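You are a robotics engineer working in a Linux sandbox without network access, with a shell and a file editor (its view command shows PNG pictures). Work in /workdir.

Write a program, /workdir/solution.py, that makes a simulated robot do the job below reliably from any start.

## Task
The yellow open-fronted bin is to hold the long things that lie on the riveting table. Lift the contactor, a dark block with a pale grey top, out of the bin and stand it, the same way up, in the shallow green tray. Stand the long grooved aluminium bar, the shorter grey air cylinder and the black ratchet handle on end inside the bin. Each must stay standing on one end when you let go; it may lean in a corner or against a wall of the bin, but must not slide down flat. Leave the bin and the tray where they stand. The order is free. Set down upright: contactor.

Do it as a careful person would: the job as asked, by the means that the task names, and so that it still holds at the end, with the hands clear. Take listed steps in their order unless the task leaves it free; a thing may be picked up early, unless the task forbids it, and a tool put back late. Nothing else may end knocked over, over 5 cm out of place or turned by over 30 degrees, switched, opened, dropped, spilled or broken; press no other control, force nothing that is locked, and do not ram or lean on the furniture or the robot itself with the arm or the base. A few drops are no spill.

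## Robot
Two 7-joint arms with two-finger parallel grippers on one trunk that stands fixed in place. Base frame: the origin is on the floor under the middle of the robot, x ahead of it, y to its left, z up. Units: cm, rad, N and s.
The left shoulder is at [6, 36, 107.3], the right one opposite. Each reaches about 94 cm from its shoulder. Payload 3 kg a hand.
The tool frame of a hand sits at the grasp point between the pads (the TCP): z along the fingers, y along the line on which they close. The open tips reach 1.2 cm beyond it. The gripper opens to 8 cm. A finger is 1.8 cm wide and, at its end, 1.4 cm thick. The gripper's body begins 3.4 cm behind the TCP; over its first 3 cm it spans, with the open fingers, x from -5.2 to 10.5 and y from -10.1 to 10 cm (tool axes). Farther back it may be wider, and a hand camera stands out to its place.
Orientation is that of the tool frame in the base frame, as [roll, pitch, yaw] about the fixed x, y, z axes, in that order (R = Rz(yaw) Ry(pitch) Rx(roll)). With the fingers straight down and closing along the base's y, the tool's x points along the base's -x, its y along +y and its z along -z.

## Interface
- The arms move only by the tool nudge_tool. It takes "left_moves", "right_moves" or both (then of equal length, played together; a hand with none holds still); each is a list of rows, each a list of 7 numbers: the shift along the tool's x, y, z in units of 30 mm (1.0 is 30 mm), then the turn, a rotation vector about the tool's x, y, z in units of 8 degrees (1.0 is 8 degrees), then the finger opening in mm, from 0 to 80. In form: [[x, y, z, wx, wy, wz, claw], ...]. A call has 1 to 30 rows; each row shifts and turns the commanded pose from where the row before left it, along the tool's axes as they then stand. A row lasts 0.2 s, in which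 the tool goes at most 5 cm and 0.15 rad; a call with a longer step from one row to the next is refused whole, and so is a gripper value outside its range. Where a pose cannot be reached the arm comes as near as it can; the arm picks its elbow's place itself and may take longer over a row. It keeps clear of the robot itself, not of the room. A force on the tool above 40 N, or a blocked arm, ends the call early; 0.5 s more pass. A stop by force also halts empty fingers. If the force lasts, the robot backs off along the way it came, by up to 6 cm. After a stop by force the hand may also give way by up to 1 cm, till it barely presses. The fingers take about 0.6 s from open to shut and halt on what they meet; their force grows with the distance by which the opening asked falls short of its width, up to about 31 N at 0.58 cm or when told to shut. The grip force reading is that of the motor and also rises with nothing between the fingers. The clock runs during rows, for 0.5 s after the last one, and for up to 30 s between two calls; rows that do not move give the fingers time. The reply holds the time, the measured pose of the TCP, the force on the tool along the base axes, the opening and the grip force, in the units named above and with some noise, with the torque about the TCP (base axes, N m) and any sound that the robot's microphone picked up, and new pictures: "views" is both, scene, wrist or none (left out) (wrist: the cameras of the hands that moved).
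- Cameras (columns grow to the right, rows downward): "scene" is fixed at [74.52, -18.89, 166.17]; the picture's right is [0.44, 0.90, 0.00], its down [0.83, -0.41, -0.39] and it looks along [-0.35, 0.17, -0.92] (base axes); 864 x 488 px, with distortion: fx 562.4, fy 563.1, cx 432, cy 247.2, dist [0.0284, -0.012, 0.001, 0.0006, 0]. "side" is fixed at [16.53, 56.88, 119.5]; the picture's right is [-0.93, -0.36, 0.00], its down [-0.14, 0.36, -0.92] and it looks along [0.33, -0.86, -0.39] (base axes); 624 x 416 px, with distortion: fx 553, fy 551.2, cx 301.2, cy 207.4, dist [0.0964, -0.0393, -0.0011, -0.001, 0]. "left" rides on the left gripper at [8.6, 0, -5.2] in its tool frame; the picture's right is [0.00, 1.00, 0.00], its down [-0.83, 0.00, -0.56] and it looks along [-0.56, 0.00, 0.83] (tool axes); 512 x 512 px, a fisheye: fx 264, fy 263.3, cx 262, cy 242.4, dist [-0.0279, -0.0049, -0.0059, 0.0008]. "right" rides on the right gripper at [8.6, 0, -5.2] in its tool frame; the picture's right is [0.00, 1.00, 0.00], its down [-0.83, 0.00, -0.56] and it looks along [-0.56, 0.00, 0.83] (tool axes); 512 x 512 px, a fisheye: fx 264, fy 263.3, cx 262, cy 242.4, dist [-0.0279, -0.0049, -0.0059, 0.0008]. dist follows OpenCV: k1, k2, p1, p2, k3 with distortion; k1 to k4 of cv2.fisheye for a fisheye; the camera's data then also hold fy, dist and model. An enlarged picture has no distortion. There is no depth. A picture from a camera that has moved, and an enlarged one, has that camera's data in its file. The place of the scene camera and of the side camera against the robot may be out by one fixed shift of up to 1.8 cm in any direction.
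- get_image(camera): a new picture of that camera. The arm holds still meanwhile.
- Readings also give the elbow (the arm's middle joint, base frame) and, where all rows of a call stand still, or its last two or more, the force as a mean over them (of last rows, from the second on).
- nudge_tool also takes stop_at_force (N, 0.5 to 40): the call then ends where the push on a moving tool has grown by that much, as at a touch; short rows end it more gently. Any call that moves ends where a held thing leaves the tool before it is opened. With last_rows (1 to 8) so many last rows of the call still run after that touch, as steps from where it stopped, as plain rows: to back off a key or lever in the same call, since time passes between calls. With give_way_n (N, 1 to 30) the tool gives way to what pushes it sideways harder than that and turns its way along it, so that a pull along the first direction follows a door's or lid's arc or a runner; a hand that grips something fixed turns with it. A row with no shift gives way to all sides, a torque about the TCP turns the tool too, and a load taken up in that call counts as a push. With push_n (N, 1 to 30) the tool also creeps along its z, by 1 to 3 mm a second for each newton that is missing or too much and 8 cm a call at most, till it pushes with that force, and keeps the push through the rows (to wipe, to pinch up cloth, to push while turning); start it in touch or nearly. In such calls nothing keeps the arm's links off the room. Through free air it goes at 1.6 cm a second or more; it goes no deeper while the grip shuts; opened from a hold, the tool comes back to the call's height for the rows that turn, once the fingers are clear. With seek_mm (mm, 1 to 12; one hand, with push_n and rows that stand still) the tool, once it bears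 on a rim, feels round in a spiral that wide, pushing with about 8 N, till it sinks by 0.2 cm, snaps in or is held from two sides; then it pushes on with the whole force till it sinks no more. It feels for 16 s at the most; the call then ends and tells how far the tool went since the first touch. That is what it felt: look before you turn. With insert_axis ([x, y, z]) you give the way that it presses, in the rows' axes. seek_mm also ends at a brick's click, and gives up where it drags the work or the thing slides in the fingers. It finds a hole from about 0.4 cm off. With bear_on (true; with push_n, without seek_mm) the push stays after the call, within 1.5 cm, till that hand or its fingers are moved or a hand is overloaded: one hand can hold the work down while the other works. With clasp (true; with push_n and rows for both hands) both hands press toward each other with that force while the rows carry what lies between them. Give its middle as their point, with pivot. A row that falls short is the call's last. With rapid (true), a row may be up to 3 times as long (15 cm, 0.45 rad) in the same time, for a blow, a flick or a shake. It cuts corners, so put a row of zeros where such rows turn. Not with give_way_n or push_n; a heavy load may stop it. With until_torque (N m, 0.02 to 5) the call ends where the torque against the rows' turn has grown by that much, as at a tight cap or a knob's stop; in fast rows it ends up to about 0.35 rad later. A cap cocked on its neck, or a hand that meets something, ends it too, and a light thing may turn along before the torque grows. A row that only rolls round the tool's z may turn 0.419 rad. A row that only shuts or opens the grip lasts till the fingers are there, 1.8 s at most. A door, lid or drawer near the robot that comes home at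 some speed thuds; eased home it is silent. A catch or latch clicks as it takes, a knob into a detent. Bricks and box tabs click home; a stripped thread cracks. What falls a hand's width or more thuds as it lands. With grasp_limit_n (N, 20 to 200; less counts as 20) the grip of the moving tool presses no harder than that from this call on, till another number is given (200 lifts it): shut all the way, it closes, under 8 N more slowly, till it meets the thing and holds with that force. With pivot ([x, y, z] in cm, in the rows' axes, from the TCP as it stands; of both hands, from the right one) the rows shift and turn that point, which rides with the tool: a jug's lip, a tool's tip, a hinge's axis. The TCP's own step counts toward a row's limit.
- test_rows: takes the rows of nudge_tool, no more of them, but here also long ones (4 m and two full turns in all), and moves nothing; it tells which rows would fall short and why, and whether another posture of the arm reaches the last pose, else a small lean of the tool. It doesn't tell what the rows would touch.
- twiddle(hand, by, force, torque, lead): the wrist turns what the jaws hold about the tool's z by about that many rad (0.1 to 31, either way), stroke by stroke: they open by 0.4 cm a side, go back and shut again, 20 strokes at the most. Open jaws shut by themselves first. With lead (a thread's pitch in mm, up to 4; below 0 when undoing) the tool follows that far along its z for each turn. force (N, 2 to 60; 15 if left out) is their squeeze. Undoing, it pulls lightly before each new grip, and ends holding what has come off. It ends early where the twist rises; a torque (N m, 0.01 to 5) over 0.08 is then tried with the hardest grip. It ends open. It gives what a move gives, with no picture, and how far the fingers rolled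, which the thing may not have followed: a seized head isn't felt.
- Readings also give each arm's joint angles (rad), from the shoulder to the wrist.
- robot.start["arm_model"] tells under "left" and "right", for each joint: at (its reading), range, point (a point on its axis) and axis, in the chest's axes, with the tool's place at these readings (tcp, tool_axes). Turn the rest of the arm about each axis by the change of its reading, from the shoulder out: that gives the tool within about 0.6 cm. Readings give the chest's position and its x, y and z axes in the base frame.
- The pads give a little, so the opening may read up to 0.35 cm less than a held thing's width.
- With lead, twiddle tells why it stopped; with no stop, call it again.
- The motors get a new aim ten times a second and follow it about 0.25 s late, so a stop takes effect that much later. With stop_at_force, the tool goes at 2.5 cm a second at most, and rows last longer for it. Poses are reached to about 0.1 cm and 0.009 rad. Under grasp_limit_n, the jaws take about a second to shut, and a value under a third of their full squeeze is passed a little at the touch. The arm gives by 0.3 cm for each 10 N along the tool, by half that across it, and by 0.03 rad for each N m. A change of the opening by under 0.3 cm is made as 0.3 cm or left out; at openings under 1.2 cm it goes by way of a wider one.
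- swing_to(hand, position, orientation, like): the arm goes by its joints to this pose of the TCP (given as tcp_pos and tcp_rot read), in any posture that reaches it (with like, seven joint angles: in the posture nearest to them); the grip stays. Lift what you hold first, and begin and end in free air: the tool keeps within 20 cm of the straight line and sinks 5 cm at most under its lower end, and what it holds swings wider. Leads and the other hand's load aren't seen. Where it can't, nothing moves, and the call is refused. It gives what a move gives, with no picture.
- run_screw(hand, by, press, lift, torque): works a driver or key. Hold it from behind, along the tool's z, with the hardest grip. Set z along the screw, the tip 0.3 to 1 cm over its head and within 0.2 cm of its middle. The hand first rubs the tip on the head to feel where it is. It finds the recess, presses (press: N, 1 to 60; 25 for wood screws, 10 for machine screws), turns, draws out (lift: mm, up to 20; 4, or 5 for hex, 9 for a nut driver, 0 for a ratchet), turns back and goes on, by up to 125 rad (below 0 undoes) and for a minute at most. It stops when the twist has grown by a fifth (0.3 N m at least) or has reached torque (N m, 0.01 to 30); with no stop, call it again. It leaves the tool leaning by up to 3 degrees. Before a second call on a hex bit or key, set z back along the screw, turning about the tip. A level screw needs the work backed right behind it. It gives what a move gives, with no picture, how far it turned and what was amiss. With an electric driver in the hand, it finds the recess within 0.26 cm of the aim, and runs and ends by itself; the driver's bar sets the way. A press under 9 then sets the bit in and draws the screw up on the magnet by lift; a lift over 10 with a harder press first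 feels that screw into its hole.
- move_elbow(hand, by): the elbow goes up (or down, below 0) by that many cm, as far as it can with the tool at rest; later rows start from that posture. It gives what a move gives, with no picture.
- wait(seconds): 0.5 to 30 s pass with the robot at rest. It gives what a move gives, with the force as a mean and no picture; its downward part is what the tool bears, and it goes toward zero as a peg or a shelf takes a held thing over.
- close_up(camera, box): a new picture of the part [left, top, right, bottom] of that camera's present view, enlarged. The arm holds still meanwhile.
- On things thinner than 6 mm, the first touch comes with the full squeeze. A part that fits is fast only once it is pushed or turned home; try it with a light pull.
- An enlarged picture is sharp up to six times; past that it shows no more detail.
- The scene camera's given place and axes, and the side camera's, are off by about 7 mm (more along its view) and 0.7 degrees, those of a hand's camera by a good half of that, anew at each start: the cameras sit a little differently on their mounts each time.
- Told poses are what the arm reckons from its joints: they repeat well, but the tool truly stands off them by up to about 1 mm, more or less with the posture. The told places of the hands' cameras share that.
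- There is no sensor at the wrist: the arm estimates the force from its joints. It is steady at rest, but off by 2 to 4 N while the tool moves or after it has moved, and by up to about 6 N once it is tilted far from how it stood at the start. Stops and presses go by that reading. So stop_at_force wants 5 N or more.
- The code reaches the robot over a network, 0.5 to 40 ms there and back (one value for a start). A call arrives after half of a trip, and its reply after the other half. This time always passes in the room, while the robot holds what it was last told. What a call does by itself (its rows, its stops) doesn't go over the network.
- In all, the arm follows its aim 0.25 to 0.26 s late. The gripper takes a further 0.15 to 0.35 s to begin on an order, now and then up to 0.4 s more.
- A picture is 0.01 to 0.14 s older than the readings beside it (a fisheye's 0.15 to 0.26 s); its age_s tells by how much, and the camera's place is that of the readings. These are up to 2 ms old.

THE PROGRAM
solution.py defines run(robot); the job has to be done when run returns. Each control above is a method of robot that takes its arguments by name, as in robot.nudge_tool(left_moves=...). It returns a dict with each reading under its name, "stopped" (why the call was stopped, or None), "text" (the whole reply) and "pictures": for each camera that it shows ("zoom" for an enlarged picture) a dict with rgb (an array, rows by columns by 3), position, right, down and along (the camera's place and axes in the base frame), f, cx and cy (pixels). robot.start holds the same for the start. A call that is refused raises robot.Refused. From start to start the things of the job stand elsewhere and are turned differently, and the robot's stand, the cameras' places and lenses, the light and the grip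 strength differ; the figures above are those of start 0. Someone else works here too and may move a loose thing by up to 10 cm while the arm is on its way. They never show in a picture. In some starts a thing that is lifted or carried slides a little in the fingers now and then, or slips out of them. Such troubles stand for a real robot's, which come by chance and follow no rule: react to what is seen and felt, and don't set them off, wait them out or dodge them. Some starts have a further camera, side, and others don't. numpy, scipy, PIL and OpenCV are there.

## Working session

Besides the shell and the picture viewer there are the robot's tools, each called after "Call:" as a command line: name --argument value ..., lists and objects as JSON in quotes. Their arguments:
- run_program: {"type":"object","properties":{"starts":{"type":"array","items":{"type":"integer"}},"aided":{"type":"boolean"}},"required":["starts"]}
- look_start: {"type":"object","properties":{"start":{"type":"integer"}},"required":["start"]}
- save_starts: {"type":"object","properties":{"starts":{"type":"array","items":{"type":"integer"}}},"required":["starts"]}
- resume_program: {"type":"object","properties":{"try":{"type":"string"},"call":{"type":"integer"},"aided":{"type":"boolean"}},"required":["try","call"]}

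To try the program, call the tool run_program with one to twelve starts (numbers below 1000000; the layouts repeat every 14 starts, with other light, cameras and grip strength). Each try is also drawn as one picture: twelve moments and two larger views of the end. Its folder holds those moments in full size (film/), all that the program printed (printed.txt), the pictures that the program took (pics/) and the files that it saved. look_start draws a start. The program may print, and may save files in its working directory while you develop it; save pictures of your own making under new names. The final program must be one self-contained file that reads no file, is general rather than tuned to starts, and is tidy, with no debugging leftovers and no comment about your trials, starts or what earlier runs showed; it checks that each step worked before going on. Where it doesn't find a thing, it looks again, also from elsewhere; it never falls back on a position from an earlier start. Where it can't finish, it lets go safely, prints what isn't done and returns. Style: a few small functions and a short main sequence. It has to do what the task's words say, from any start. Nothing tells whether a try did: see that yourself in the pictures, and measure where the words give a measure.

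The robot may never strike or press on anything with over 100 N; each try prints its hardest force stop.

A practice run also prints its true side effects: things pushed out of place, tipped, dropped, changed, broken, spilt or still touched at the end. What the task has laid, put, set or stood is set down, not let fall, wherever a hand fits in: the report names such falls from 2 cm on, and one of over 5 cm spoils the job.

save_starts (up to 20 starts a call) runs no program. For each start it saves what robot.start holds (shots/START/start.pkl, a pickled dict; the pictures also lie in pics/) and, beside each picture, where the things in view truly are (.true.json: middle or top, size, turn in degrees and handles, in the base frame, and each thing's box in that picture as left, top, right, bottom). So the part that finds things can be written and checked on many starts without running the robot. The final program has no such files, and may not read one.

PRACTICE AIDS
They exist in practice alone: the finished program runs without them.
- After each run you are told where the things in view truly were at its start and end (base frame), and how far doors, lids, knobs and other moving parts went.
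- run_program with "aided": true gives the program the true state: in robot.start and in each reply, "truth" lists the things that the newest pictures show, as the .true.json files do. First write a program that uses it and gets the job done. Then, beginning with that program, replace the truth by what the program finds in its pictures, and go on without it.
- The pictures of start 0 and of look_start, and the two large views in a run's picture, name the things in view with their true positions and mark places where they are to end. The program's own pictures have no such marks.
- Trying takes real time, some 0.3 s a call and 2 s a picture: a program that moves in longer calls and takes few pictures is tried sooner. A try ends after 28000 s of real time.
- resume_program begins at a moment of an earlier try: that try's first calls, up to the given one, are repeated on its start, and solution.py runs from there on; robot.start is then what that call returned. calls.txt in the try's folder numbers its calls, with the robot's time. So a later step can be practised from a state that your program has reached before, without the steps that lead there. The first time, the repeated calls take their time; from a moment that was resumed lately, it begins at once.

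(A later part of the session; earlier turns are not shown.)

```bash
cd /workdir; cat src/a_geom.py src/b_shapes.py src/d_arm.py
```

```text
import itertools
from collections import namedtuple
from functools import cache, cached_property, partial

import cv2
import numpy as np
from scipy.spatial import ConvexHull
from scipy.spatial.transform import Rotation

inv = np.linalg.inv
norm = np.linalg.norm


# ---------------------------------------------------------------- poses (4 x 4, cm and degrees)

def shift(x=0.0, y=0.0, z=0.0):
    pose = np.eye(4)
    pose[:3, 3] = x, y, z
    return pose


def turn(axis, degrees):
    pose = np.eye(4)
    pose[:3, :3] = Rotation.from_euler(axis, degrees, degrees=True).as_matrix()
    return pose


def spin(axis, degrees):
    """One turn about the axis for each of the angles."""
    poses = np.tile(np.eye(4), (len(degrees), 1, 1))
    poses[:, :3, :3] = Rotation.from_rotvec(np.outer(degrees, axis), degrees=True).as_matrix()
    return poses


def apply(pose, points):
    return points @ np.swapaxes(pose[..., :3, :3], -1, -2) + pose[..., None, :3, 3]


def rotvec(pose):
    return Rotation.from_matrix(pose[..., :3, :3]).as_rotvec(degrees=True)


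def heading(vector):
    return np.degrees(np.arctan2(vector[1], vector[0]))


def apart(a, b):
    """Distance and angle between two poses."""
    return norm(a[:3, 3] - b[:3, 3]), norm(rotvec(inv(a) @ b))


def near(a, b, distance, angle):
    return bool(np.all(np.less(apart(a, b), (distance, angle))))


# ---------------------------------------------------------------- shapes

class Part:
    """A convex piece. tone: 1 has the thing's tint, -1 its opposite, 0 plain edges, None nothing to see.
    weight: how much its edges count in a picture."""

    def __init__(self, corners, tone=0, weight=1):
        self.corners, self.tone, self.weight = np.array(corners, float), tone, weight
        hull = ConvexHull(self.corners)
        self.planes = np.unique(hull.equations.round(5), axis=0)
        samples = []
        for i, j in itertools.combinations(range(len(hull.simplices)), 2):
            shared = np.intersect1d(hull.simplices[i], hull.simplices[j])
            faces = hull.equations[[i, j], :3]
            if len(shared) == 2 and faces[0] @ faces[1] < 0.999:
                a, b = self.corners[shared]
                count = int(np.ceil(norm(b - a) / 0.6))
                samples += [(a + (b - a) * (k + 0.5) / count, (b - a) / count, *faces) for k in range(count)]
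        self.edges = np.array(samples)  # point, step along the edge, normals of its two faces

    def distance(self, points):
        return (points @ self.planes[:, :3].T + self.planes[:, 3]).max(-1)

    def hides(self, points, eye):
        near = points @ self.planes[:, :3].T + self.planes[:, 3] + 0.03
        far = self.planes[:, :3] @ eye + self.planes[:, 3] + 0.03
        cut = near / (near - far + 1e-12)
        return np.where(far < near, cut, 0).max(1).clip(0) < np.where(far >= near, cut, 1).min(1).clip(None, 1)


def span(value):
    return value if isinstance(value, tuple) else (-value, value)


def box(x, y, z, *look):
    return Part(list(itertools.product(span(x), span(y), span(z))), *look)


def prism(axis, ends, outline, *look):
    return Part([np.insert(np.array(corner, float), axis, end) for corner in outline for end in span(ends)], *look)


def circle(radius, a=0.0, b=0.0):
    return [(a + radius * np.cos(t), b + radius * np.sin(t)) for t in np.arange(12) * np.pi / 6]


def octagon(a, b, bevel):
    (a0, a1), (b0, b1) = span(a), span(b)
    return ([(u, v) for u in (a0, a1) for v in (b0 + bevel, b1 - bevel)]
            + [(u, v) for u in (a0 + bevel, a1 - bevel) for v in (b0, b1)])


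def fingers(gap):
    parts = []
    for s in (-1, 1):
        def across(*outline):
            return [(s * (gap / 2 + y), z) for y, z in outline]
        parts += [prism(0, 0.87, across((0.15, -0.46), (0.15, 1.05), (0.85, 1.05), (0.85, -0.46)), -1),
                  prism(0, 0.9, across((0.85, -0.46), (0.85, 1.15), (1.36, 1.15), (1.36, -0.46)), 1),
                  prism(0, 1.0, across((0.83, -0.46), (1.36, -0.46), (2.6, -2.15), (1.8, -2.15)), 1),
                  prism(0, 1.05, across((1.2, -2.15), (2.65, -2.1), (2.65, -3.4), (1.2, -3.4)), None)]
    return parts


SIDES = (-1, 1)
CHEEK = ((-11, 0), (-11, 5.2), (-5.5, 12.5), (11, 12.5), (11, 0))
# Origins lie under the middle of the foot. The bin opens toward its -y; a long thing's length is its z.
SHAPES = {
    "bin": [prism(0, (7.25 * s, 7.6 * s), CHEEK, 1) for s in SIDES]
    + [box((7.25 * s, 7.95 * s), (-5.5, 11), (11.3, 12.5), 1) for s in SIDES]
    + [box(7.6, (10.6, 11), (0, 12.5), 1), box(7.6, (-11, -10.6), (0, 5.2), 1), box(7.6, 11, (0, 0.4), None)],
    "tray": [box(7.9, (5.2 * s, 5.9 * s), (3.0, 3.7), 1) for s in SIDES]
    + [box((7.2 * s, 7.9 * s), 5.9, (3.0, 3.7), 1) for s in SIDES]
    + [box(7.6, (5.2 * s, 5.6 * s), (0, 3.0), None) for s in SIDES]
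    + [box((7.2 * s, 7.6 * s), 5.6, (0, 3.0), None) for s in SIDES] + [box(7.6, 5.6, (0, 0.3), None)],
    "tape": [prism(2, (0, 1.8), circle(3.1), 1)],
    "contactor": [box(2.15, 3.5, (0, 4.8), None), prism(1, 1.68, octagon(2.2, (4.5, 7.25), 0.25), 1)]
    + [prism(2, (4.8, 4.9), circle(0.3, x, 2.65 * s), 1) for x in (-1.45, -0.48, 0.48, 1.45) for s in SIDES],
    "bar": [box((0.4 * a, 1.5 * a), (0.41 * b, 1.46 * b), (0, 17.8), 1) for a in SIDES for b in SIDES]
    + [box(0.6, 0.6, (0, 17.8))],
    "cylinder": [box(1.4, 1.4, (0, 0.8)), prism(2, (0.8, 8.5), octagon(1.27, 1.27, 0.25)), box(1.4, 1.4, (8.5, 9.3)),
                 prism(2, (9.3, 11.9), circle(0.3), -1, 3), prism(2, (10.9, 11.4), circle(0.6), -1, 3)]
    + [prism(1, (2.05, 2.85), circle(0.47, 0, z), 1, 1.5) for z in (0.45, 8.8)],
    "ratchet": [prism(0, 1.1, octagon(1.28, (0.05, 7.95), 0.55), 1), box(0.45, 0.56, (7.9, 13.5), 1),
                prism(0, 1.1, circle(1.15, 0, 14.4), 1)],
}
DARK, PALE = (-0.33,) * 3, (0.33,) * 3
TINTS = {"bin": (0.5, 0.3, -0.8), "tray": (-1.0, 1.4, -0.4), "tape": (0.8, -0.5, -0.3), "contactor": (0, 0.3, 0.7),
         "bar": PALE, "cylinder": DARK, "ratchet": DARK}
LENGTH = {"contactor": 7.2, "bar": 17.8, "cylinder": 12.0, "ratchet": 15.7}
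BALANCE = {"contactor": 3.3, "bar": 8.9, "cylinder": 4.7, "ratchet": 5.8}
LYING = {"bar": ((0, 1.5),), "ratchet": ((0, 1.1),),  # roll, height of the axis
         "cylinder": ((0, 1.4), (180, 1.4), (90, 1.4))}
PALM = box(2.2, 10.2, (-11, -3.4), None)
LONG = ("bar", "ratchet", "cylinder")
TABLE = 75.0


def centre_of(name, pose):
    return (pose @ shift(z=LENGTH.get(name, 0) / 2))[:3, 3]


def upright(pose):
    return pose[2, 2] > 0.7


def resting(name, fallen):
    """The ways in which a thing rests on the table, with its middle over the origin. A fallen one may rest any way."""
    standing = [shift(z=TABLE + 0.3 * (name == "contactor"))]
    lying = [shift(z=TABLE + height) @ turn("y", 90) @ turn("z", roll) @ shift(z=-LENGTH[name] / 2)
             for roll, height in LYING.get(name, ())]
    return standing + lying if fallen else lying if name in LONG else standing


BOUNDS = {name: box(*zip(corners.min(0), corners.max(0)))
          for name, corners in ((name, np.vstack([part.corners for part in parts])) for name, parts in SHAPES.items())}
RELEASE = {"contactor": 5.6, "bar": 5.2, "cylinder": 6.7, "ratchet": 4.6}


# ---------------------------------------------------------------- the arms

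class Trouble(Exception):
    """A step did not go as it should."""


def stance(position, course, tilt):
    """A hand with its fingers closing level: the camera is opposite the course, and rises with the tilt."""
    return shift(*position) @ turn("z", course) @ turn("y", 180 + tilt)


def course_of(hand):
    return heading(hand[:3, 1]) - 90


def raised(pose, height):
    return shift(z=height - pose[2, 3]) @ pose


def between(start, end, pivot=(0, 0, 0), step=3.0, long_way=False):
    """Hand poses after start, up to end, that take the pivot along a straight line."""
    yaw = (course_of(end) - course_of(start) + 180) % 360 - 180
    yaw -= 360 * np.sign(yaw) * long_way
    tilt = rotvec(inv(start) @ turn("z", -yaw) @ end)
    a, b = apply(start, np.array(pivot)), apply(end, np.array(pivot))
    angle = np.hypot(yaw, norm(tilt))
    count = int(max((norm(b - a) + np.radians(angle) * norm(pivot)) / step, angle / 6.5)) + 1
    share = np.arange(1, count + 1) / count
    poses = spin((0, 0, yaw), share) @ start @ spin(tilt, share)
    poses[:, :3, 3] = a + share[:, None] * (b - a) - poses[:, :3, :3] @ pivot
    return poses


class Arm:
    """One arm: its readings, its geometry and its moves."""

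    def __init__(self, robot, side):
        self.robot, self.side, self.model = robot, side, robot.start["arm_model"][side]
        self.sign = 1 if side == "left" else -1
        self.low, self.high = np.transpose(self.model["range"])
        self.chest = shift(*robot.start["chest position"])
        self.chest[:3, :3] = np.transpose(robot.start["chest axes"])
        self.tool = shift(*self.model["tcp"])
        self.tool[:3, :3] = np.transpose(self.model["tool_axes"])
        self.read(robot.start)
        self.calibrate(robot.start["pictures"][side])
        self.shoulder = apply(self.chest, np.array(self.model["point"][0]))[0]
        self.home, self.ready = (self.reach(self.joints[None], stance((x, y * self.sign, 108), yaw * self.sign, 0), 40)[0][0]
                                 for x, y, yaw in ((33, 52, 30), (38, 10, -40)))

    def read(self, reply):
        self.pose = shift(*reply[self.side + "_tcp_pos"])
        self.pose[:3, :3] = Rotation.from_euler("xyz", reply[self.side + "_tcp_rot"]).as_matrix()
        self.joints = np.array(reply[self.side + "_joint angles"])
        self.gap = reply[self.side + "_finger_gap"]
        return reply["stopped"]

    def chain(self, postures):
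        """The hand's pose and the joints' points and axes in each posture."""
        frame, points, axes = np.tile(self.chest, (len(postures), 1, 1)), [], []
        for point, axis, angle in zip(self.model["point"], self.model["axis"], (postures - self.model["at"]).T):
            frame = frame @ shift(*point)
            points.append(frame[:, :3, 3])
            axes.append(frame[:, :3, :3] @ axis)
            frame = frame @ spin(axis, np.degrees(angle)) @ inv(shift(*point))
        return frame @ self.tool, np.stack(points, 1), np.stack(axes, 1)

    def reach(self, postures, target, rounds):
        """Bring each posture to the target with the least turning, as the arm does. Also tells which got there."""
        for _ in range(rounds):
            hand, points, axes = self.chain(postures)
            miss = np.c_[(target - hand)[:, :3, 3] / 50, np.radians(rotvec(target @ inv(hand)))]
            effect = np.concatenate([np.cross(axes, hand[:, None, :3, 3] - points) / 50, axes], 2)
            step = (effect @ np.linalg.solve(effect.swapaxes(1, 2) @ effect + 1e-3 * np.eye(6), miss[..., None]))[..., 0]
            postures = np.clip(postures + step / (norm(step, axis=1, keepdims=True) / 0.5).clip(1), self.low, self.high)
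        return postures, norm(miss, axis=1) < 0.02

    def spans(self, pose):
        return norm((pose @ shift(z=-21))[:3, 3] - self.shoulder) < 80.5

    def postures(self, target):
        """A spread of postures with the hand at the target."""
        spread = np.random.default_rng(0).uniform(-1, 1, (40, 7)) * (1.2, 0.5, 1.4, 0.5, 1.2, 0.7, 2.8)
        postures, there = self.reach(spread + (0, 0.2, 0, 1.9, 0, 1.0, -0.8), target, 25)
        return postures[there]

    def links(self, postures):
        """Middles of balls that cover the forearm and the wrist."""
        hand, points, _ = self.chain(postures)
        behind = apply(hand, np.array([(0, 0, -16), (0, 0, -22)]))
        return np.concatenate([behind, np.linspace(points[:, 3], points[:, 4], 5, axis=1)], 1)

    def follow(self, postures, path, room):
        """Where each posture ends along the path, and how hard the way is for it (infinite where it fails)."""
        trail, strain = [], np.zeros(len(postures))
        for pose in path:
            postures, there = self.reach(postures, pose, 2)
            slack = np.minimum(postures - self.low, self.high - postures).min(1).clip(None, postures[:, 3] - 0.45)
            strain = np.maximum(strain, np.where(there & (slack > 0.08), 0.3 / slack.clip(0.01), np.inf))
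            trail.append(postures)
            if np.isinf(strain).all():
                return postures, strain
        balls = self.links(np.concatenate(trail))
        free = room(balls, 11).reshape(len(path), len(postures), -1).min((0, 2)) - 6
        return postures, np.where(free > 0, strain + 0.3 * (4 - free).clip(0), np.inf)

    def play(self, path, gap, **options):
        """Move through the poses. Returns why the arm stopped, if it did."""
        for first in range(0, len(path), 30):
            poses = np.concatenate([[self.pose], path[first:first + 30]])
            steps = inv(poses[:-1]) @ poses[1:]
            rows = np.c_[steps[:, :3, 3] / 3, rotvec(steps) / 8, np.full(len(steps), 10 * min(gap, 8))]
            stopped = self.read(self.robot.nudge_tool(**{self.side + "_moves": rows.tolist()}, **options))
            if stopped:
                return stopped
            if not near(self.pose, poses[-1], 0.8, 2):
                return "the arm fell short"

    def move(self, target, gap, step=3.0, **options):
        stopped = self.play(between(self.pose, target, step=step), gap, **options)
        if stopped:
            raise Trouble(stopped)

    def grip(self, gap):
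        self.play([self.pose] * 3, gap)

    def swing(self, posture):
        """Turn the joints to the posture, in stages short enough to stay on the straight way."""
        stages = int(np.ceil(abs(posture - self.joints).max() / 1.3 - 0.02))
        for like in np.linspace(self.joints, posture, stages + 1)[1:]:
            hand = self.chain(like[None])[0][0]
            angles = Rotation.from_matrix(hand[:3, :3]).as_euler("xyz")
            stopped = self.read(self.robot.swing_to(hand=self.side, position=hand[:3, 3].tolist(),
                                                    orientation=angles.tolist(), like=like.tolist()))
            if stopped:
                raise Trouble(stopped)

    def calibrate(self, picture):
        """Find where the hand's camera truly sits, from the open fingers in its picture."""
        score, seen = View(picture).fit(fingers(self.gap), PALE, self.pose, shifting, 1.3)
        self.camera_error = -(inv(self.pose) @ seen)[:3, 3] * (score > 0.6)

    def view(self):
        reply = self.robot.get_image(camera=self.side)
        return View(reply["pictures"][self.side], self.pose[:3, :3] @ self.camera_error,
                    [(fingers(self.gap) + [PALM], self.pose)])
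```

```bash
cd /workdir; cat src/e_plan.py
```

```text
# ---------------------------------------------------------------- planning

Grasp = namedtuple("Grasp", "cost pose foot gap")  # foot: the thing's pose with its z toward the end that goes up
Way = namedtuple("Way", "cost index carry place")
Plan = namedtuple("Plan", "name arm posture grasp grasps places final")

HOVER = TABLE + 27
END_GRIPS = {"bar": ((0, 15.6, 44), (0.6, 15.6, 33), (1, 16.3, 46), (1.2, 15.6, 22)),  # cost, distance from the foot, tilt
             "ratchet": ((0, 12.0, 46), (2, 14.4, 44), (2.5, 14.4, 33)),
             "cylinder": ((0, 7.2, 42), (0.6, 7.2, 33), (1.2, 7.2, 24))}
STANDS = {"bar": ((3.2, 5.6), (-3.2, 5.6)), "cylinder": ((0, -5.8),),  # in the bin's axes
          "ratchet": ((-3.2, 2.0), (3.2, 2.0), (-1.8, 0.2), (1.8, 0.2))}
# The riveter stands behind the bin. In the bin's axes: its base, its air regulator and its frame.
RIVETER = [box((-32, 56), (19, 90), (0, 10)), box((-15, 14), (19, 90), (0, 21)), box((-32, 56), (25, 90), (0, 100))]
POSTS = ((6, 36, 8, 114), (6, -36, 8, 114), (0, 0, 4, 200))  # the arms' columns and the mast: x, y, radius, top


def skin(x, y, z):
    """Points a centimetre apart over the faces of a box."""
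    lines = [np.linspace(a, b, int(np.ceil(abs(b - a))) + 1) for a, b in map(span, (x, y, z))]
    points = np.stack(np.meshgrid(*lines, indexing="ij"), -1)
    outer = np.ones(points.shape[:3], bool)
    outer[1:-1, 1:-1, 1:-1] = False
    return points[outer]


HAND = np.vstack([skin(1.9, 10.2, (-3.4, -11)), skin((-5.3, -3.1), 1.6, (-4.6, -8.2)),
                  apply(shift(8.5, 0, -5.6) @ turn("y", -34), skin(1.3, 1.3, (0, -2.6))),
                  np.linspace((2.7, 0, -9), (8, 0, -7), 6), np.c_[circle(4.5), np.full(12, -11)],
                  np.c_[circle(8), np.full(12, -12.5)]])


@cache
def hand_points(gap):
    return np.vstack([HAND] + [skin(0.9, (s * gap / 2, s * (gap / 2 + 1.4)), (1.2, -0.6)) for s in SIDES]
                     + [skin(1, (s * (gap / 2 + 0.9), s * (gap / 2 + 2.7)), (-1.8, -3.4)) for s in SIDES])


@cache
def thing_points(name):
    return np.concatenate([part.edges[::2, 0] for part in SHAPES[name]])


class Room:
    """The free space among the table, the riveter, the robot's posts and the things, with one of these left out."""

    def __init__(self, things, without=None, allowance=0.0):
        self.bin, self.allowance = things.get("bin"), allowance
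        self.things = {name: pose for name, pose in things.items() if name != without}

    def __call__(self, points, reach=3):
        """How far the points keep from everything."""
        points = points.reshape(-1, 3)
        free = points[:, 2] - TABLE + 0.6
        for x, y, radius, top in POSTS:
            free = np.minimum(free, np.maximum(np.hypot(points[:, 0] - x, points[:, 1] - y) - radius, points[:, 2] - top))
        for name, pose in self.things.items():
            local = apply(inv(pose), points)
            if name == "bin":
                free = np.min([free] + [part.distance(local) for part in RIVETER], 0)
            close = np.flatnonzero(BOUNDS[name].distance(local) < reach)
            for part in SHAPES[name]:
                free[close] = np.minimum(free[close], part.distance(local[close]))
        return free + self.allowance

    @staticmethod
    def cells(points):
        return tuple(np.moveaxis((2 * points[..., :2] + 200).astype(int).clip(0, 499), -1, 0))

    @cached_property
    def relief(self):
        """A map, two cells to the centimetre, of the height at which a point passes safely over the things."""
        relief = np.full((500, 500), TABLE + 1.5, np.float32)
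        for name, pose in self.things.items():
            points = apply(pose, thing_points(name))
            np.maximum.at(relief, self.cells(points), points[:, 2] + 1.9)
        return cv2.dilate(relief, cv2.getStructuringElement(cv2.MORPH_ELLIPSE, (7, 7)))

    def over(self, path, points):
        """The path raised, by even ramps, just so far that the hand's points pass over the things."""
        moved, index = apply(path, points), np.arange(len(path))
        needed = (self.relief[self.cells(moved)] - moved[..., 2]).max(1)
        lifts = (needed - 2.4 * abs(index - index[:, None])).max(1)
        return np.array([shift(z=lift) @ pose for lift, pose in zip(lifts, path)])


def side_grasps(cost, foot, along, course, tilt, gap):
    """A grasp of a lying thing, and two more with the hand off to a side: the closing fingers draw the thing over."""
    hand = stance(raised(foot @ shift(z=along), TABLE + 1.9)[:3, 3], course, tilt)
    yield Grasp(cost, hand, foot, gap)
    for aside in (-1.7, 1.7):
        yield Grasp(cost + 2, hand @ shift(y=aside), hand @ shift(y=aside) @ inv(hand) @ foot, gap + 2.5)


def end_grasps(name, pose):
    """Slanting grasps by the end that is to be the top, so that a quarter turn of the wrist stands the thing up."""
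    for foot in [pose] + [pose @ shift(z=LENGTH[name]) @ turn("x", 180)] * (name == "bar"):
        for cost, along, tilt in END_GRIPS[name]:
            yield from side_grasps(cost, foot, along, heading(foot[:3, 2]), tilt, RELEASE[name] + 0.3)


def middle_grasps(name, pose):
    """Grasps from above near the balance point, to lay a long thing down elsewhere."""
    for flip, tilt, off in itertools.product((0, 180), (0, -25, 25), (0, -2, 2)):
        yield from side_grasps(abs(tilt) / 40 + abs(off) / 2, pose, BALANCE[name] + off, heading(pose[:3, 2]) + flip, tilt, 5.5)


def top_grasps(name, pose):
    """Grasps of a standing thing near its top."""
    grips = ([(cost, along, tilt - 90) for cost, along, tilt in END_GRIPS[name]] if name in LONG
             else [(abs(tilt - 6) / 25, 6.5, tilt) for tilt in (6, 2, 11, 22, -10, -22)])
    for yaw, (cost, along, tilt) in itertools.product((0, 180, 90, 270), grips):
        yield Grasp(cost + yaw % 180 / 60, pose @ stance((0, 0, along), yaw, tilt), pose, RELEASE[name] + 0.4 + yaw % 180 / 90)


def final_grasps(name, pose):
    return list((top_grasps if upright(pose) else end_grasps)(name, pose))


def relay_grasps(name, pose):
    return list((top_grasps if upright(pose) else middle_grasps)(name, pose))


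def final_places(name, things, held):
    """Hand poses that stand the held thing where it belongs, each with its cost."""
    level = turn("z", -course_of(inv(held))) @ inv(held)
    if name == "contactor":
        return [(np.hypot(x, y) / 3, things["tray"] @ shift(x, y, 0.3) @ turn("z", yaw) @ level)
                for x, y in ((0, 0), (-2.8, 0), (2.8, 0)) for yaw in range(0, 360, 30)]
    return [(abs(yaw) / 60, things["bin"] @ shift(x, y, 0.4) @ turn("z", 90 + yaw) @ level)
            for x, y in STANDS[name] for yaw in (0, -20, 20, -40, 40, -65, 65)]


def hover(arm, pose):
    """A pose high over the given one, drawn in toward the shoulder where the arm would be stretched."""
    wrist = (pose @ shift(z=-21))[:2, 3] - arm.shoulder[:2]
    return shift(*wrist * min(0, 71 / norm(wrist) - 1)) @ raised(pose, HOVER)


def through(start, *poses, **options):
    return np.concatenate([between(a, b, **options) for a, b in zip((start, *poses), poses)])


def approach(arm, grasp):
    return through(hover(arm, grasp), shift(z=10) @ grasp, grasp)


def leaving(arm, place, name):
    """The way back from a thing that the hand has let go of: out along the fingers, then up."""
    back = place @ shift(z=-4)
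    return np.concatenate([between(place, back, step=1.0), through(back, shift(z=6) @ back, hover(arm, back))])


def rising(start, held, angle):
    """The way on which a lying thing is raised by the angle while its foot stays at the table."""
    heel = (inv(start) @ raised(start @ held, TABLE))[:3, 3]
    return between(start, shift(z=0.3) @ start @ shift(*heel) @ turn("y", -angle) @ shift(*-heel), heel, 2.0)


def front_halts(foot, goal, room):
    """Where a foot passes on its way to the goal, if that lies in the bin and it is to go in over the low front."""
    (x, y, _), (goal_x, goal_y, _) = apply(inv(room.bin), np.array([foot[:3, 3], goal[:3, 3]]))
    if abs(x) < 7.6 or abs(goal_x) > 7.6 or goal_y < -11:
        return []
    return list(apply(room.bin, np.array([(11.5 * np.sign(x), -14.5, 0)] * int(y > -13) + [(goal_x, -14.5, 0)])))


def carrying(name, start, held, place, halts, long_way, room):
    """A way from start to above the place that stays low, so that a thing that slips does not fall far. None if it
    is not clear. The hand has done all its turning at the first of the halts."""
    hand, load = hand_points(4), apply(held, thing_points(name))
    first, last = (raised(pose @ held, TABLE) @ inv(held) for pose in (start, place))
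    halts = [shift(*halt - (last @ held)[:3, 3]) @ last for halt in halts] + [last]
    legs = [[first], between(first, halts[0], held[:3, 3], 2.2, long_way)]
    across = room.over(np.concatenate(legs + [between(a, b, step=2.0) for a, b in zip(halts, halts[1:])]), np.vstack([hand, load]))
    lift = between(start, across[0], step=2.0)
    path = np.concatenate([lift, across[1::2], between(across[-1], place)])
    if room(apply(shift(z=1) @ path, load)).min() > -0.1 and room(apply(path, hand)).min() > 0.35:
        return np.concatenate([lift, across[1:]])


def exposure(carry, held):
    """The cost of a way: its length, counted more where the thing is high."""
    return ((carry @ held)[:, 2, 3] - TABLE + 2).sum() / 130


def clear_places(name, held, places, room):
    """The places with room for the thing and the opened hand, the cheapest first."""
    hand, options = hand_points(RELEASE[name]), []
    for cost, place in places:
        free = room(apply(np.array([place, place @ shift(z=-2), place @ shift(z=-4)]), hand)).min()
        if free > 0.35 and room(apply(shift(z=1.5) @ place @ held, thing_points(name))).min() > (1.45 if name in LONG else 0.9):
            options.append((cost + 1.5 * max(0, 1.5 - free), place))
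    return sorted(options, key=lambda option: option[0])


def best_way(arm, postures, strain, name, start, held, places, room, limit=np.inf):
    """The easiest way, under the limit, on which one of the postures takes the held thing to one of the places."""
    best, foot = None, start @ held
    erects = places and foot[2, 2] < 0.3 < (places[0][1] @ held)[2, 2] and foot[2, 3] < TABLE + 2.5
    for extra, angle in ((0, 90), (0.6, 50), (1.4, 0)) if erects else ((0, 0),):
        rise = rising(start, held, angle)
        if room(apply(rise, hand_points(4))).min() < 0.35:
            continue
        risen, first = arm.follow(postures, rise, room)
        first = np.maximum(first, strain)
        for (cost, place), long_way, by_front in itertools.product(places, (False, True), (True, False)):
            if extra + cost + first.min() + 0.6 >= limit:
                break
            halts = front_halts(foot, place @ held, room) if by_front else []
            if by_front and not halts or long_way and abs((course_of(place) - course_of(start) + 180) % 360 - 180) < 60:
                continue
            carry = carrying(name, rise[-1], held, place, halts, long_way, room)
            total = np.inf if carry is None else extra + cost + exposure(carry, held)
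            if total + first.min() < limit:
                path = np.concatenate([carry[1::2], between(carry[-1], place), leaving(arm, place, name)[3:]])
                total = total + np.maximum(first, arm.follow(risen, path, room)[1])
                if total.min() < limit:
                    best, limit = Way(total.min(), total.argmin(), np.concatenate([rise, carry]), place), total.min()
    return best


def grasp_room(grasp, room):
    """How far the open hand keeps from other things as it comes down to the grasp."""
    return room(apply(between(shift(z=14) @ grasp.pose, grasp.pose, step=2.0), hand_points(grasp.gap))).min()


def make_plan(arms, things, name, grasps, places, limit, final):
    """The easiest grasp, arm and posture, under the limit, from which the thing can be taken to one of its places."""
    room, options, best = Room(things, name), [], None
    for grasp in grasps(name, things[name]):
        free = grasp_room(grasp, room)
        options += [(grasp.cost + 1.5 * max(0, 1.0 - free), grasp)] * bool(free > 0.35)
    for (cost, grasp), arm in itertools.product(sorted(options, key=lambda option: option[0]), arms):
        if cost + 1.2 > limit:
            break
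        held, high = inv(grasp.pose) @ grasp.foot, hover(arm, grasp.pose)
        goals = clear_places(name, held, [goal for goal in places(held) if arm.spans(goal[1])], room)
        postures = arm.postures(high) if goals and arm.spans(grasp.pose) else []
        if len(postures):
            low, strain = arm.follow(postures, approach(arm, grasp.pose), room)
            strain = strain + 0.05 * norm(postures - arm.home, axis=1)
            able = [i for i in np.flatnonzero(strain < limit) if swing_route(arm, arm.home, postures[i], things)]
            way = able and best_way(arm, low[able], strain[able], name, grasp.pose, held, goals, room, limit - cost)
            if way:
                best, limit = Plan(name, arm, postures[able[way.index]], grasp, grasps, places, final), cost + way.cost
    return best


def direct_plan(arms, things, name, limit=7.0):
    return make_plan(arms, things, name, final_grasps, partial(final_places, name, things), limit, True)


def good_spots(arms, things, name, ground):
    """Poses on the free table, within the points of ground, from which the thing has an easy way to its place."""
    room, hull, spots = Room(things, name), ConvexHull(ground).equations, []
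    rest = raised(things[name], TABLE) if upright(things[name]) else things[name]
    rest = turn("z", -heading(rest[:3, 0 if upright(rest) else 2])) @ shift(*-centre_of(name, rest)[:2]) @ rest
    for x, y, yaw in itertools.product(range(-28, 50, 4), range(-17, 14, 4), range(0, 360, 30)):
        pose = things["bin"] @ shift(x, y, -TABLE) @ turn("z", 90 + yaw) @ rest
        if (hull @ (*(pose @ shift(z=BALANCE[name]))[:2, 3], 1)).max() < 0:
            grasp = final_grasps(name, pose)[0]
            free = min(room(apply(shift(z=2) @ pose, thing_points(name))).min(),
                       room(apply(shift(z=1) @ grasp.pose, hand_points(8))).min())
            if free > 1.5:
                spots.append((min(yaw, 360 - yaw) / 90 + apart(pose, things[name])[0] / 25 - min(free, 3) / 2, pose, grasp))
    spots.sort(key=lambda spot: spot[0])
    tried = []
    for cost, pose, _ in spots:
        if len(tried) < 25 and not any(near(pose, other, 7, 20) for other in tried):
            tried.append(pose)
            if direct_plan(arms, {**things, name: pose}, name, 4.5):
                yield cost, pose


def relay_plan(arms, things, name, ground):
    """A plan that only lays the thing down where it is easier to take."""
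    spots = list(itertools.islice(good_spots(arms, things, name, ground), 4))
    return make_plan(arms, things, name, relay_grasps,
                     lambda held: [(cost + 1.5, pose @ inv(held)) for cost, pose in spots], 12, False)


def next_plan(arms, things, left, ground):
    """The contactor has to go first. The cylinder, which stands in front of the others, goes last if it can."""
    first = left[:1] if "contactor" in left else [name for name in left if name != "cylinder"] or left
    plans = itertools.chain((direct_plan(arms, things, name) for name in first),
                            (relay_plan(arms, things, name, ground) for name in first),
                            (direct_plan(arms, things, name, 14) for name in (left[:1] if "contactor" in left else left)),
                            (relay_plan(arms, things, name, ground) for name in left if name not in first))
    return next(filter(None, plans), None)


def swing_route(arm, start, end, things):
    """Postures by which the arm gets from start to end in free air: straight, or by way of a halt near the robot."""
    room = Room(things)
    for route in ([end], [arm.ready, end], [arm.home, end]):
        postures = np.concatenate([np.linspace(a, b, 12) for a, b in zip([start] + route, route)])
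        if room(apply(arm.chain(postures)[0], HAND[::5]), 4).min() > 3 and room(arm.links(postures), 8).min() > 7:
            return route
```

```bash
cd /workdir; cat src/f_cell.py src/g_job.py
```

```text
# ---------------------------------------------------------------- what lies where

SURE = {"bin": 0.5, "tray": 0.5, "tape": 0.9, "contactor": 0.55, "bar": 0.72, "cylinder": 0.56, "ratchet": 0.68}
ORDER = ("contactor", *LONG)


def travel(arms, arm, posture, things):
    """Take the empty hand to the posture while the other arm waits at home."""
    for mover, goal in [(other, other.home) for other in arms if other is not arm] + [(arm, posture)]:
        route = [] if abs(mover.joints - goal).max() < 0.03 else swing_route(mover, mover.joints, goal, things)
        if route is None:
            raise Trouble("there is no free way for the arm")
        for halt in route:
            mover.swing(halt)


class Table:
    """The poses of the things, as far as they have been seen."""

    def __init__(self, robot, arms):
        self.robot, self.arms = robot, arms
        self.things, self.seen_from = {}, {}
        self.placed, self.fallen, self.sought, self.mistakes = set(), set(), set(), []
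        self.scene_error = self.ground = None

    def others(self, name):
        return [(SHAPES[other], pose) for other, pose in self.things.items() if other != name]

    def forget(self, name, fallen=False):
        self.mistakes += [] if fallen else [(name, centre_of(name, self.things[name]))]
        self.fallen |= {name} if fallen else set()
        self.placed.discard(name)
        del self.things[name]

    def possible(self, name, pose):
        """Is the pose on the table in front of the riveter, and not inside another thing?"""
        if name == "bin" or "bin" not in self.things:
            return True
        x, y, _ = apply(inv(self.things["bin"]), centre_of(name, pose))[0]
        inside = Room(self.things, name)(apply(shift(z=0.5) @ pose, thing_points(name))) < 0
        return -40 < x < 55 and -28 < y < 19 and inside.mean() < 0.05

    def doubt(self, name, pose):
        """What speaks against a pose: it turns a known thing end for end on the spot, or a near look showed nothing there."""
        if name in self.things:
            old = self.things[name]
            return 0.2 * (pose[:3, 2] @ old[:3, 2] < 0.5 and norm(centre_of(name, pose) - centre_of(name, old)) < 4)
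        return 0.25 * sum(other == name and norm(centre_of(name, pose) - spot) < 4 for other, spot in self.mistakes)

    def locate(self, view, name, centre, reach):
        """The pose of a thing that rests somewhere round the centre, or None."""
        known = [self.things[name]] if name in self.things else []
        guesses = known + [pose for rest in resting(name, name in self.fallen)
                           for pose in view.search(name, rest, centre, reach, 3 + reach // 10) if self.possible(name, pose)]
        best, limit = None, SURE[name]
        for guess in guesses:
            score, pose = view.fit(SHAPES[name], TINTS[name], guess, sliding(name), 0.9, self.others(name))
            score -= self.doubt(name, pose)
            if score > limit and (guess is guesses[0] or self.possible(name, pose)):
                best, limit = pose, score
        return best

    def view_over(self, spot):
        """A hand's view from above the spot, or None if no hand gets there."""
        for course, arm in itertools.product((0, -45, 45, -90), sorted(self.arms, key=lambda arm: -arm.sign * spot[1])):
            postures = arm.postures(hover(arm, stance((*spot[:2], TABLE), course, 0)))
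            for posture in sorted(postures, key=lambda option: norm(option - arm.ready))[:6]:
                if swing_route(arm, arm.joints, posture, self.things) and swing_route(arm, posture, arm.home, self.things):
                    travel(self.arms, arm, posture, self.things)
                    return arm.view()

    def overviews(self):
        """Views of the whole table: the fixed camera's first, then the hands' from several places."""
        travel(self.arms, self.arms[0], self.arms[0].home, self.things)
        error = np.zeros(3) if self.scene_error is None else self.scene_error
        yield View(self.robot.get_image(camera="scene")["pictures"]["scene"], error)
        yield from filter(None, map(self.view_over, ((40, 10), (32, -14))))
        if "bin" in self.things:
            spots = apply(self.things["bin"], np.array([(0, -4, 0), (20, -8, 0), (-16, -4, 0), (32, 4, 0)]))
            yield from filter(None, map(self.view_over, spots))

    def find_missing(self):
        """Look, from one place after another, for the things whose pose is not known."""
        views = self.overviews()
        while set(SHAPES) - {"tape"} - set(self.things) - self.sought and (view := next(views, None)):
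            for name in [name for name in SHAPES if name not in self.things]:
                pose = self.locate(view, name, (58, 0), 42)
                if pose is not None:
                    self.things[name], self.seen_from[name] = pose, np.inf
        if not {"bin", "tray"} <= set(self.things):
            raise Trouble("the bin or the tray is not to be seen")
        self.sought = set(SHAPES) - set(self.things)
        if self.ground is None:
            self.ground = np.vstack([apply(pose, BOUNDS[name].corners) if name in ("bin", "tray") else centre_of(name, pose)
                                     for name, pose in self.things.items()])[:, :2]

    def review(self, view, name):
        """Correct a thing's pose from a hand's view, if that is nearer than those before or shows it elsewhere."""
        old = self.things[name]
        pose = self.locate(view, name, centre_of(name, old), 12)
        if pose is None:
            return False
        if name == "bin" and self.scene_error is None:
            self.scene_error = (pose - old)[:3, 3]
            self.ground = self.ground + self.scene_error[:2]
            self.things.update({other: shift(*self.scene_error) @ place for other, place in self.things.items()
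                                if self.seen_from[other] == np.inf})
        distance = norm(centre_of(name, pose) - view.eye)
        if distance < self.seen_from[name] or name in ORDER or norm((pose - old)[:3, 3]) > 1.5:
            self.things[name], self.seen_from[name] = pose, distance
        return True

    def look_round(self, arm, names):
        """Take a hand's view, and correct the poses of those of the things that it shows well."""
        view = arm.view()
        for name in [name for name in self.things if name in names and name not in self.placed]:
            corners = apply(self.things[name], BOUNDS[name].corners)
            hidden = PALM.hides(apply(inv(arm.pose), corners), apply(inv(arm.pose), view.eye)[0])
            if view.shows(corners).all() and not hidden.any() and norm(corners.mean(0) - view.eye) < 42:
                self.review(view, name)
        return view

    def look_closer(self, names):
        """Look from nearby at one of the things that were only seen from afar. False if there is none."""
        for name in names:
            view = self.seen_from[name] == np.inf and self.view_over(centre_of(name, self.things[name]))
            if view:
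                if not self.review(view, name):
                    self.forget(name)
                return True
        return False

    def stands(self, view, name):
        """Does the view show the thing where it was set down?"""
        return view.fit(SHAPES[name], TINTS[name], self.things[name], sliding(name), 0.7, self.others(name))[0] > 0.3

    def confirm(self, names, views):
        """Go through the views till each of the things has been seen standing where it was set down."""
        while names and (view := next(views, None)):
            names = [name for name in names if not self.stands(view, name)]
        for name in names:
            self.forget(name, fallen=True)
        if names:
            raise Trouble(f"the {names[0]} did not stay as it was set down")

    def in_hand(self, view, arm, name, held):
        """The held thing's pose in the hand: as before, unless the view shows that it has swung."""
        foot = apply(arm.pose @ held, np.array([(0, 0, 1.0)]))
        if name not in LONG or any(part.hides(apply(inv(pose), foot), apply(inv(pose), view.eye)[0])[0]
                                   for parts, pose in self.others(name) for part in parts):
            return held
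        moves, fits = slipping(arm.pose), []
        for angle, slide in itertools.product((0, 10, -10, 22, -22, -35, -48, -62), (0, -1.8)):
            guess = moves(arm.pose @ held, np.array([(angle / 7, 0, slide)]))[0]
            score, pose = view.fit(SHAPES[name], TINTS[name], guess, moves, 1.0, self.others(name))
            now = inv(arm.pose) @ pose
            angle, slide = rotvec(now @ inv(held))[1], (inv(held) - inv(now))[2, 3]
            fits.append((score - 0.05 * min(abs(angle) / 4, 3) - 0.08 * abs(slide), angle))
        score, angle = max(fits)
        return held if score < 0.45 or abs(angle) < 3 else turn("y", angle) @ held


# ---------------------------------------------------------------- the job

def pick(table, plan):
    """Come down on the thing, looking again on the way, and grip it. Returns its pose in the hand."""
    name, arm = plan.name, plan.arm
    travel(table.arms, arm, plan.posture, table.things)
    arm.grip(plan.grasp.gap)
    for height in (10, 4, 0):
        if not table.review(table.look_round(arm, set(SHAPES) - {name} if height == 10 else ()), name):
            table.forget(name)
            raise Trouble(f"the {name} is not where it was")
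        grasp = min((grasp for grasp in plan.grasps(name, table.things[name]) if grasp.cost == plan.grasp.cost),
                    key=lambda grasp: sum(apart(grasp.pose, plan.grasp.pose)), default=None)
        if not grasp or not near(grasp.pose, plan.grasp.pose, 3, 8) or grasp_room(grasp, Room(table.things, name)) < 0.2:
            raise Trouble(f"the {name} has to be taken another way")
        arm.move(shift(z=height) @ grasp.pose, grasp.gap, **({} if height == 10 else {"stop_at_force": 12}))
    arm.grip(0)
    if not 0.6 < arm.gap < 4.8:
        raise Trouble(f"the fingers missed the {name}")
    if table.review(arm.view(), name) and norm(centre_of(name, table.things[name]) - centre_of(name, grasp.foot)) > 2:
        raise Trouble(f"the fingers hold the {name} in the wrong place")
    return inv(grasp.pose) @ grasp.foot


def check_hold(table, arm, name, held):
    """Make sure that the thing is still in the hand, and see how it sits there and where the bin and the tray are."""
    arm.play([arm.pose], 0)
    if arm.gap < 0.6:
        table.forget(name, fallen=True)
        raise Trouble(f"the {name} slipped out")
    table.things[name] = arm.pose @ held
    return table.in_hand(table.look_round(arm, ("bin", "tray")), arm, name, held)


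def touch_down(arm, place):
    """Lower the held thing till it bears on something. True if that is the floor of the place: the thing may have
    slid down in the fingers, but a touch above the expected height has to be felt twice."""
    if arm.play(between(arm.pose, shift(z=3.2) @ place, step=1.0), 0, stop_at_force=10):
        return False
    for _ in range(4):
        before = arm.pose[2, 3]
        if not arm.play(between(arm.pose, shift(z=-0.9) @ place, step=0.15), 0, stop_at_force=6) or arm.gap < 0.6:
            return False
        if arm.pose[2, 3] < place[2, 3] + 0.6 or before - arm.pose[2, 3] < 0.4:
            return True
    return False


def set_down(table, plan, held):
    """Carry the thing to its place and stand it there. If that fails, take it back along the way it came."""
    name, arm, came, failed = plan.name, plan.arm, [plan.arm.pose], []
    for attempt in range(6):
        room, before = Room(table.things, name, 0.12), held
        places = [goal for goal in plan.places(held) if not any(near(goal[1], other, 1, 5) for other in failed)]
        way = best_way(arm, arm.joints[None], np.zeros(1), name, arm.pose, held, clear_places(name, held, places, room), room)
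        if way is None:
            break
        stopped = arm.play(way.carry, 0)
        if attempt == 0:
            came += list(way.carry[:np.argmin([sum(apart(pose, arm.pose)) for pose in way.carry]) + 1])
        held = check_hold(table, arm, name, held)
        if held is not before or not any(near(goal[1], way.place, 0.7, 3) for goal in plan.places(held)):
            continue
        if not stopped and touch_down(arm, way.place):
            held = check_hold(table, arm, name, held)
            if held is before:
                table.things[name] = raised(arm.pose @ held, (way.place @ held)[2, 3])
                return
        else:
            failed.append(way.place)
            held = check_hold(table, arm, name, held)
    above = raised(arm.pose, max(arm.pose[2, 3], came[-1][2, 3]))
    arm.play(np.concatenate([through(arm.pose, above, came[-1]), came[::-1]]), 0, stop_at_force=10)
    table.forget(name, fallen=True)
    raise Trouble(f"the {name} could not be set down in its place")


def let_go(table, plan):
    """Open the fingers, draw back and see that the thing stays as it was set down."""
    name, arm, gap = plan.name, plan.arm, RELEASE[plan.name]
    way = leaving(arm, arm.pose, name)
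    arm.grip(gap)
    arm.play(way[:8], gap)
    view = arm.view()
    table.placed |= {name} if plan.final else set()
    arm.move(way[-1], gap)
    table.confirm([name], itertools.chain([view], table.overviews()))


def back_off(arm):
    """Open the hand and lift it clear."""
    if arm.pose[2, 3] < HOVER - 1:
        gap = max(arm.gap, 5.5)
        arm.grip(gap)
        arm.play(through(arm.pose, shift(z=min(10, HOVER - arm.pose[2, 3])) @ arm.pose, hover(arm, arm.pose)), gap)


def work_on(table):
    """Do the next step of the job. False when none is left that can be done."""
    table.find_missing()
    left = [name for name in ORDER if name in table.things and name not in table.placed]
    plan = left and next_plan(table.arms, table.things, left, table.ground)
    if not plan:
        return table.look_closer(left)
    set_down(table, plan, pick(table, plan))
    let_go(table, plan)
    return True


def run(robot):
    arms = [Arm(robot, side) for side in ("left", "right")]
    table = Table(robot, arms)
    for _ in range(30):
        try:
            if not work_on(table):
                table.confirm(table.placed, table.overviews())
                travel(arms, arms[0], arms[0].home, table.things)
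                break
        except (Trouble, robot.Refused) as trouble:
            print("Starting the step again:", trouble)
            for arm in arms:
                back_off(arm)
    for name in ORDER:
        if name not in table.placed:
            print(f"Not done: the {name} is not seen standing in its place")
```

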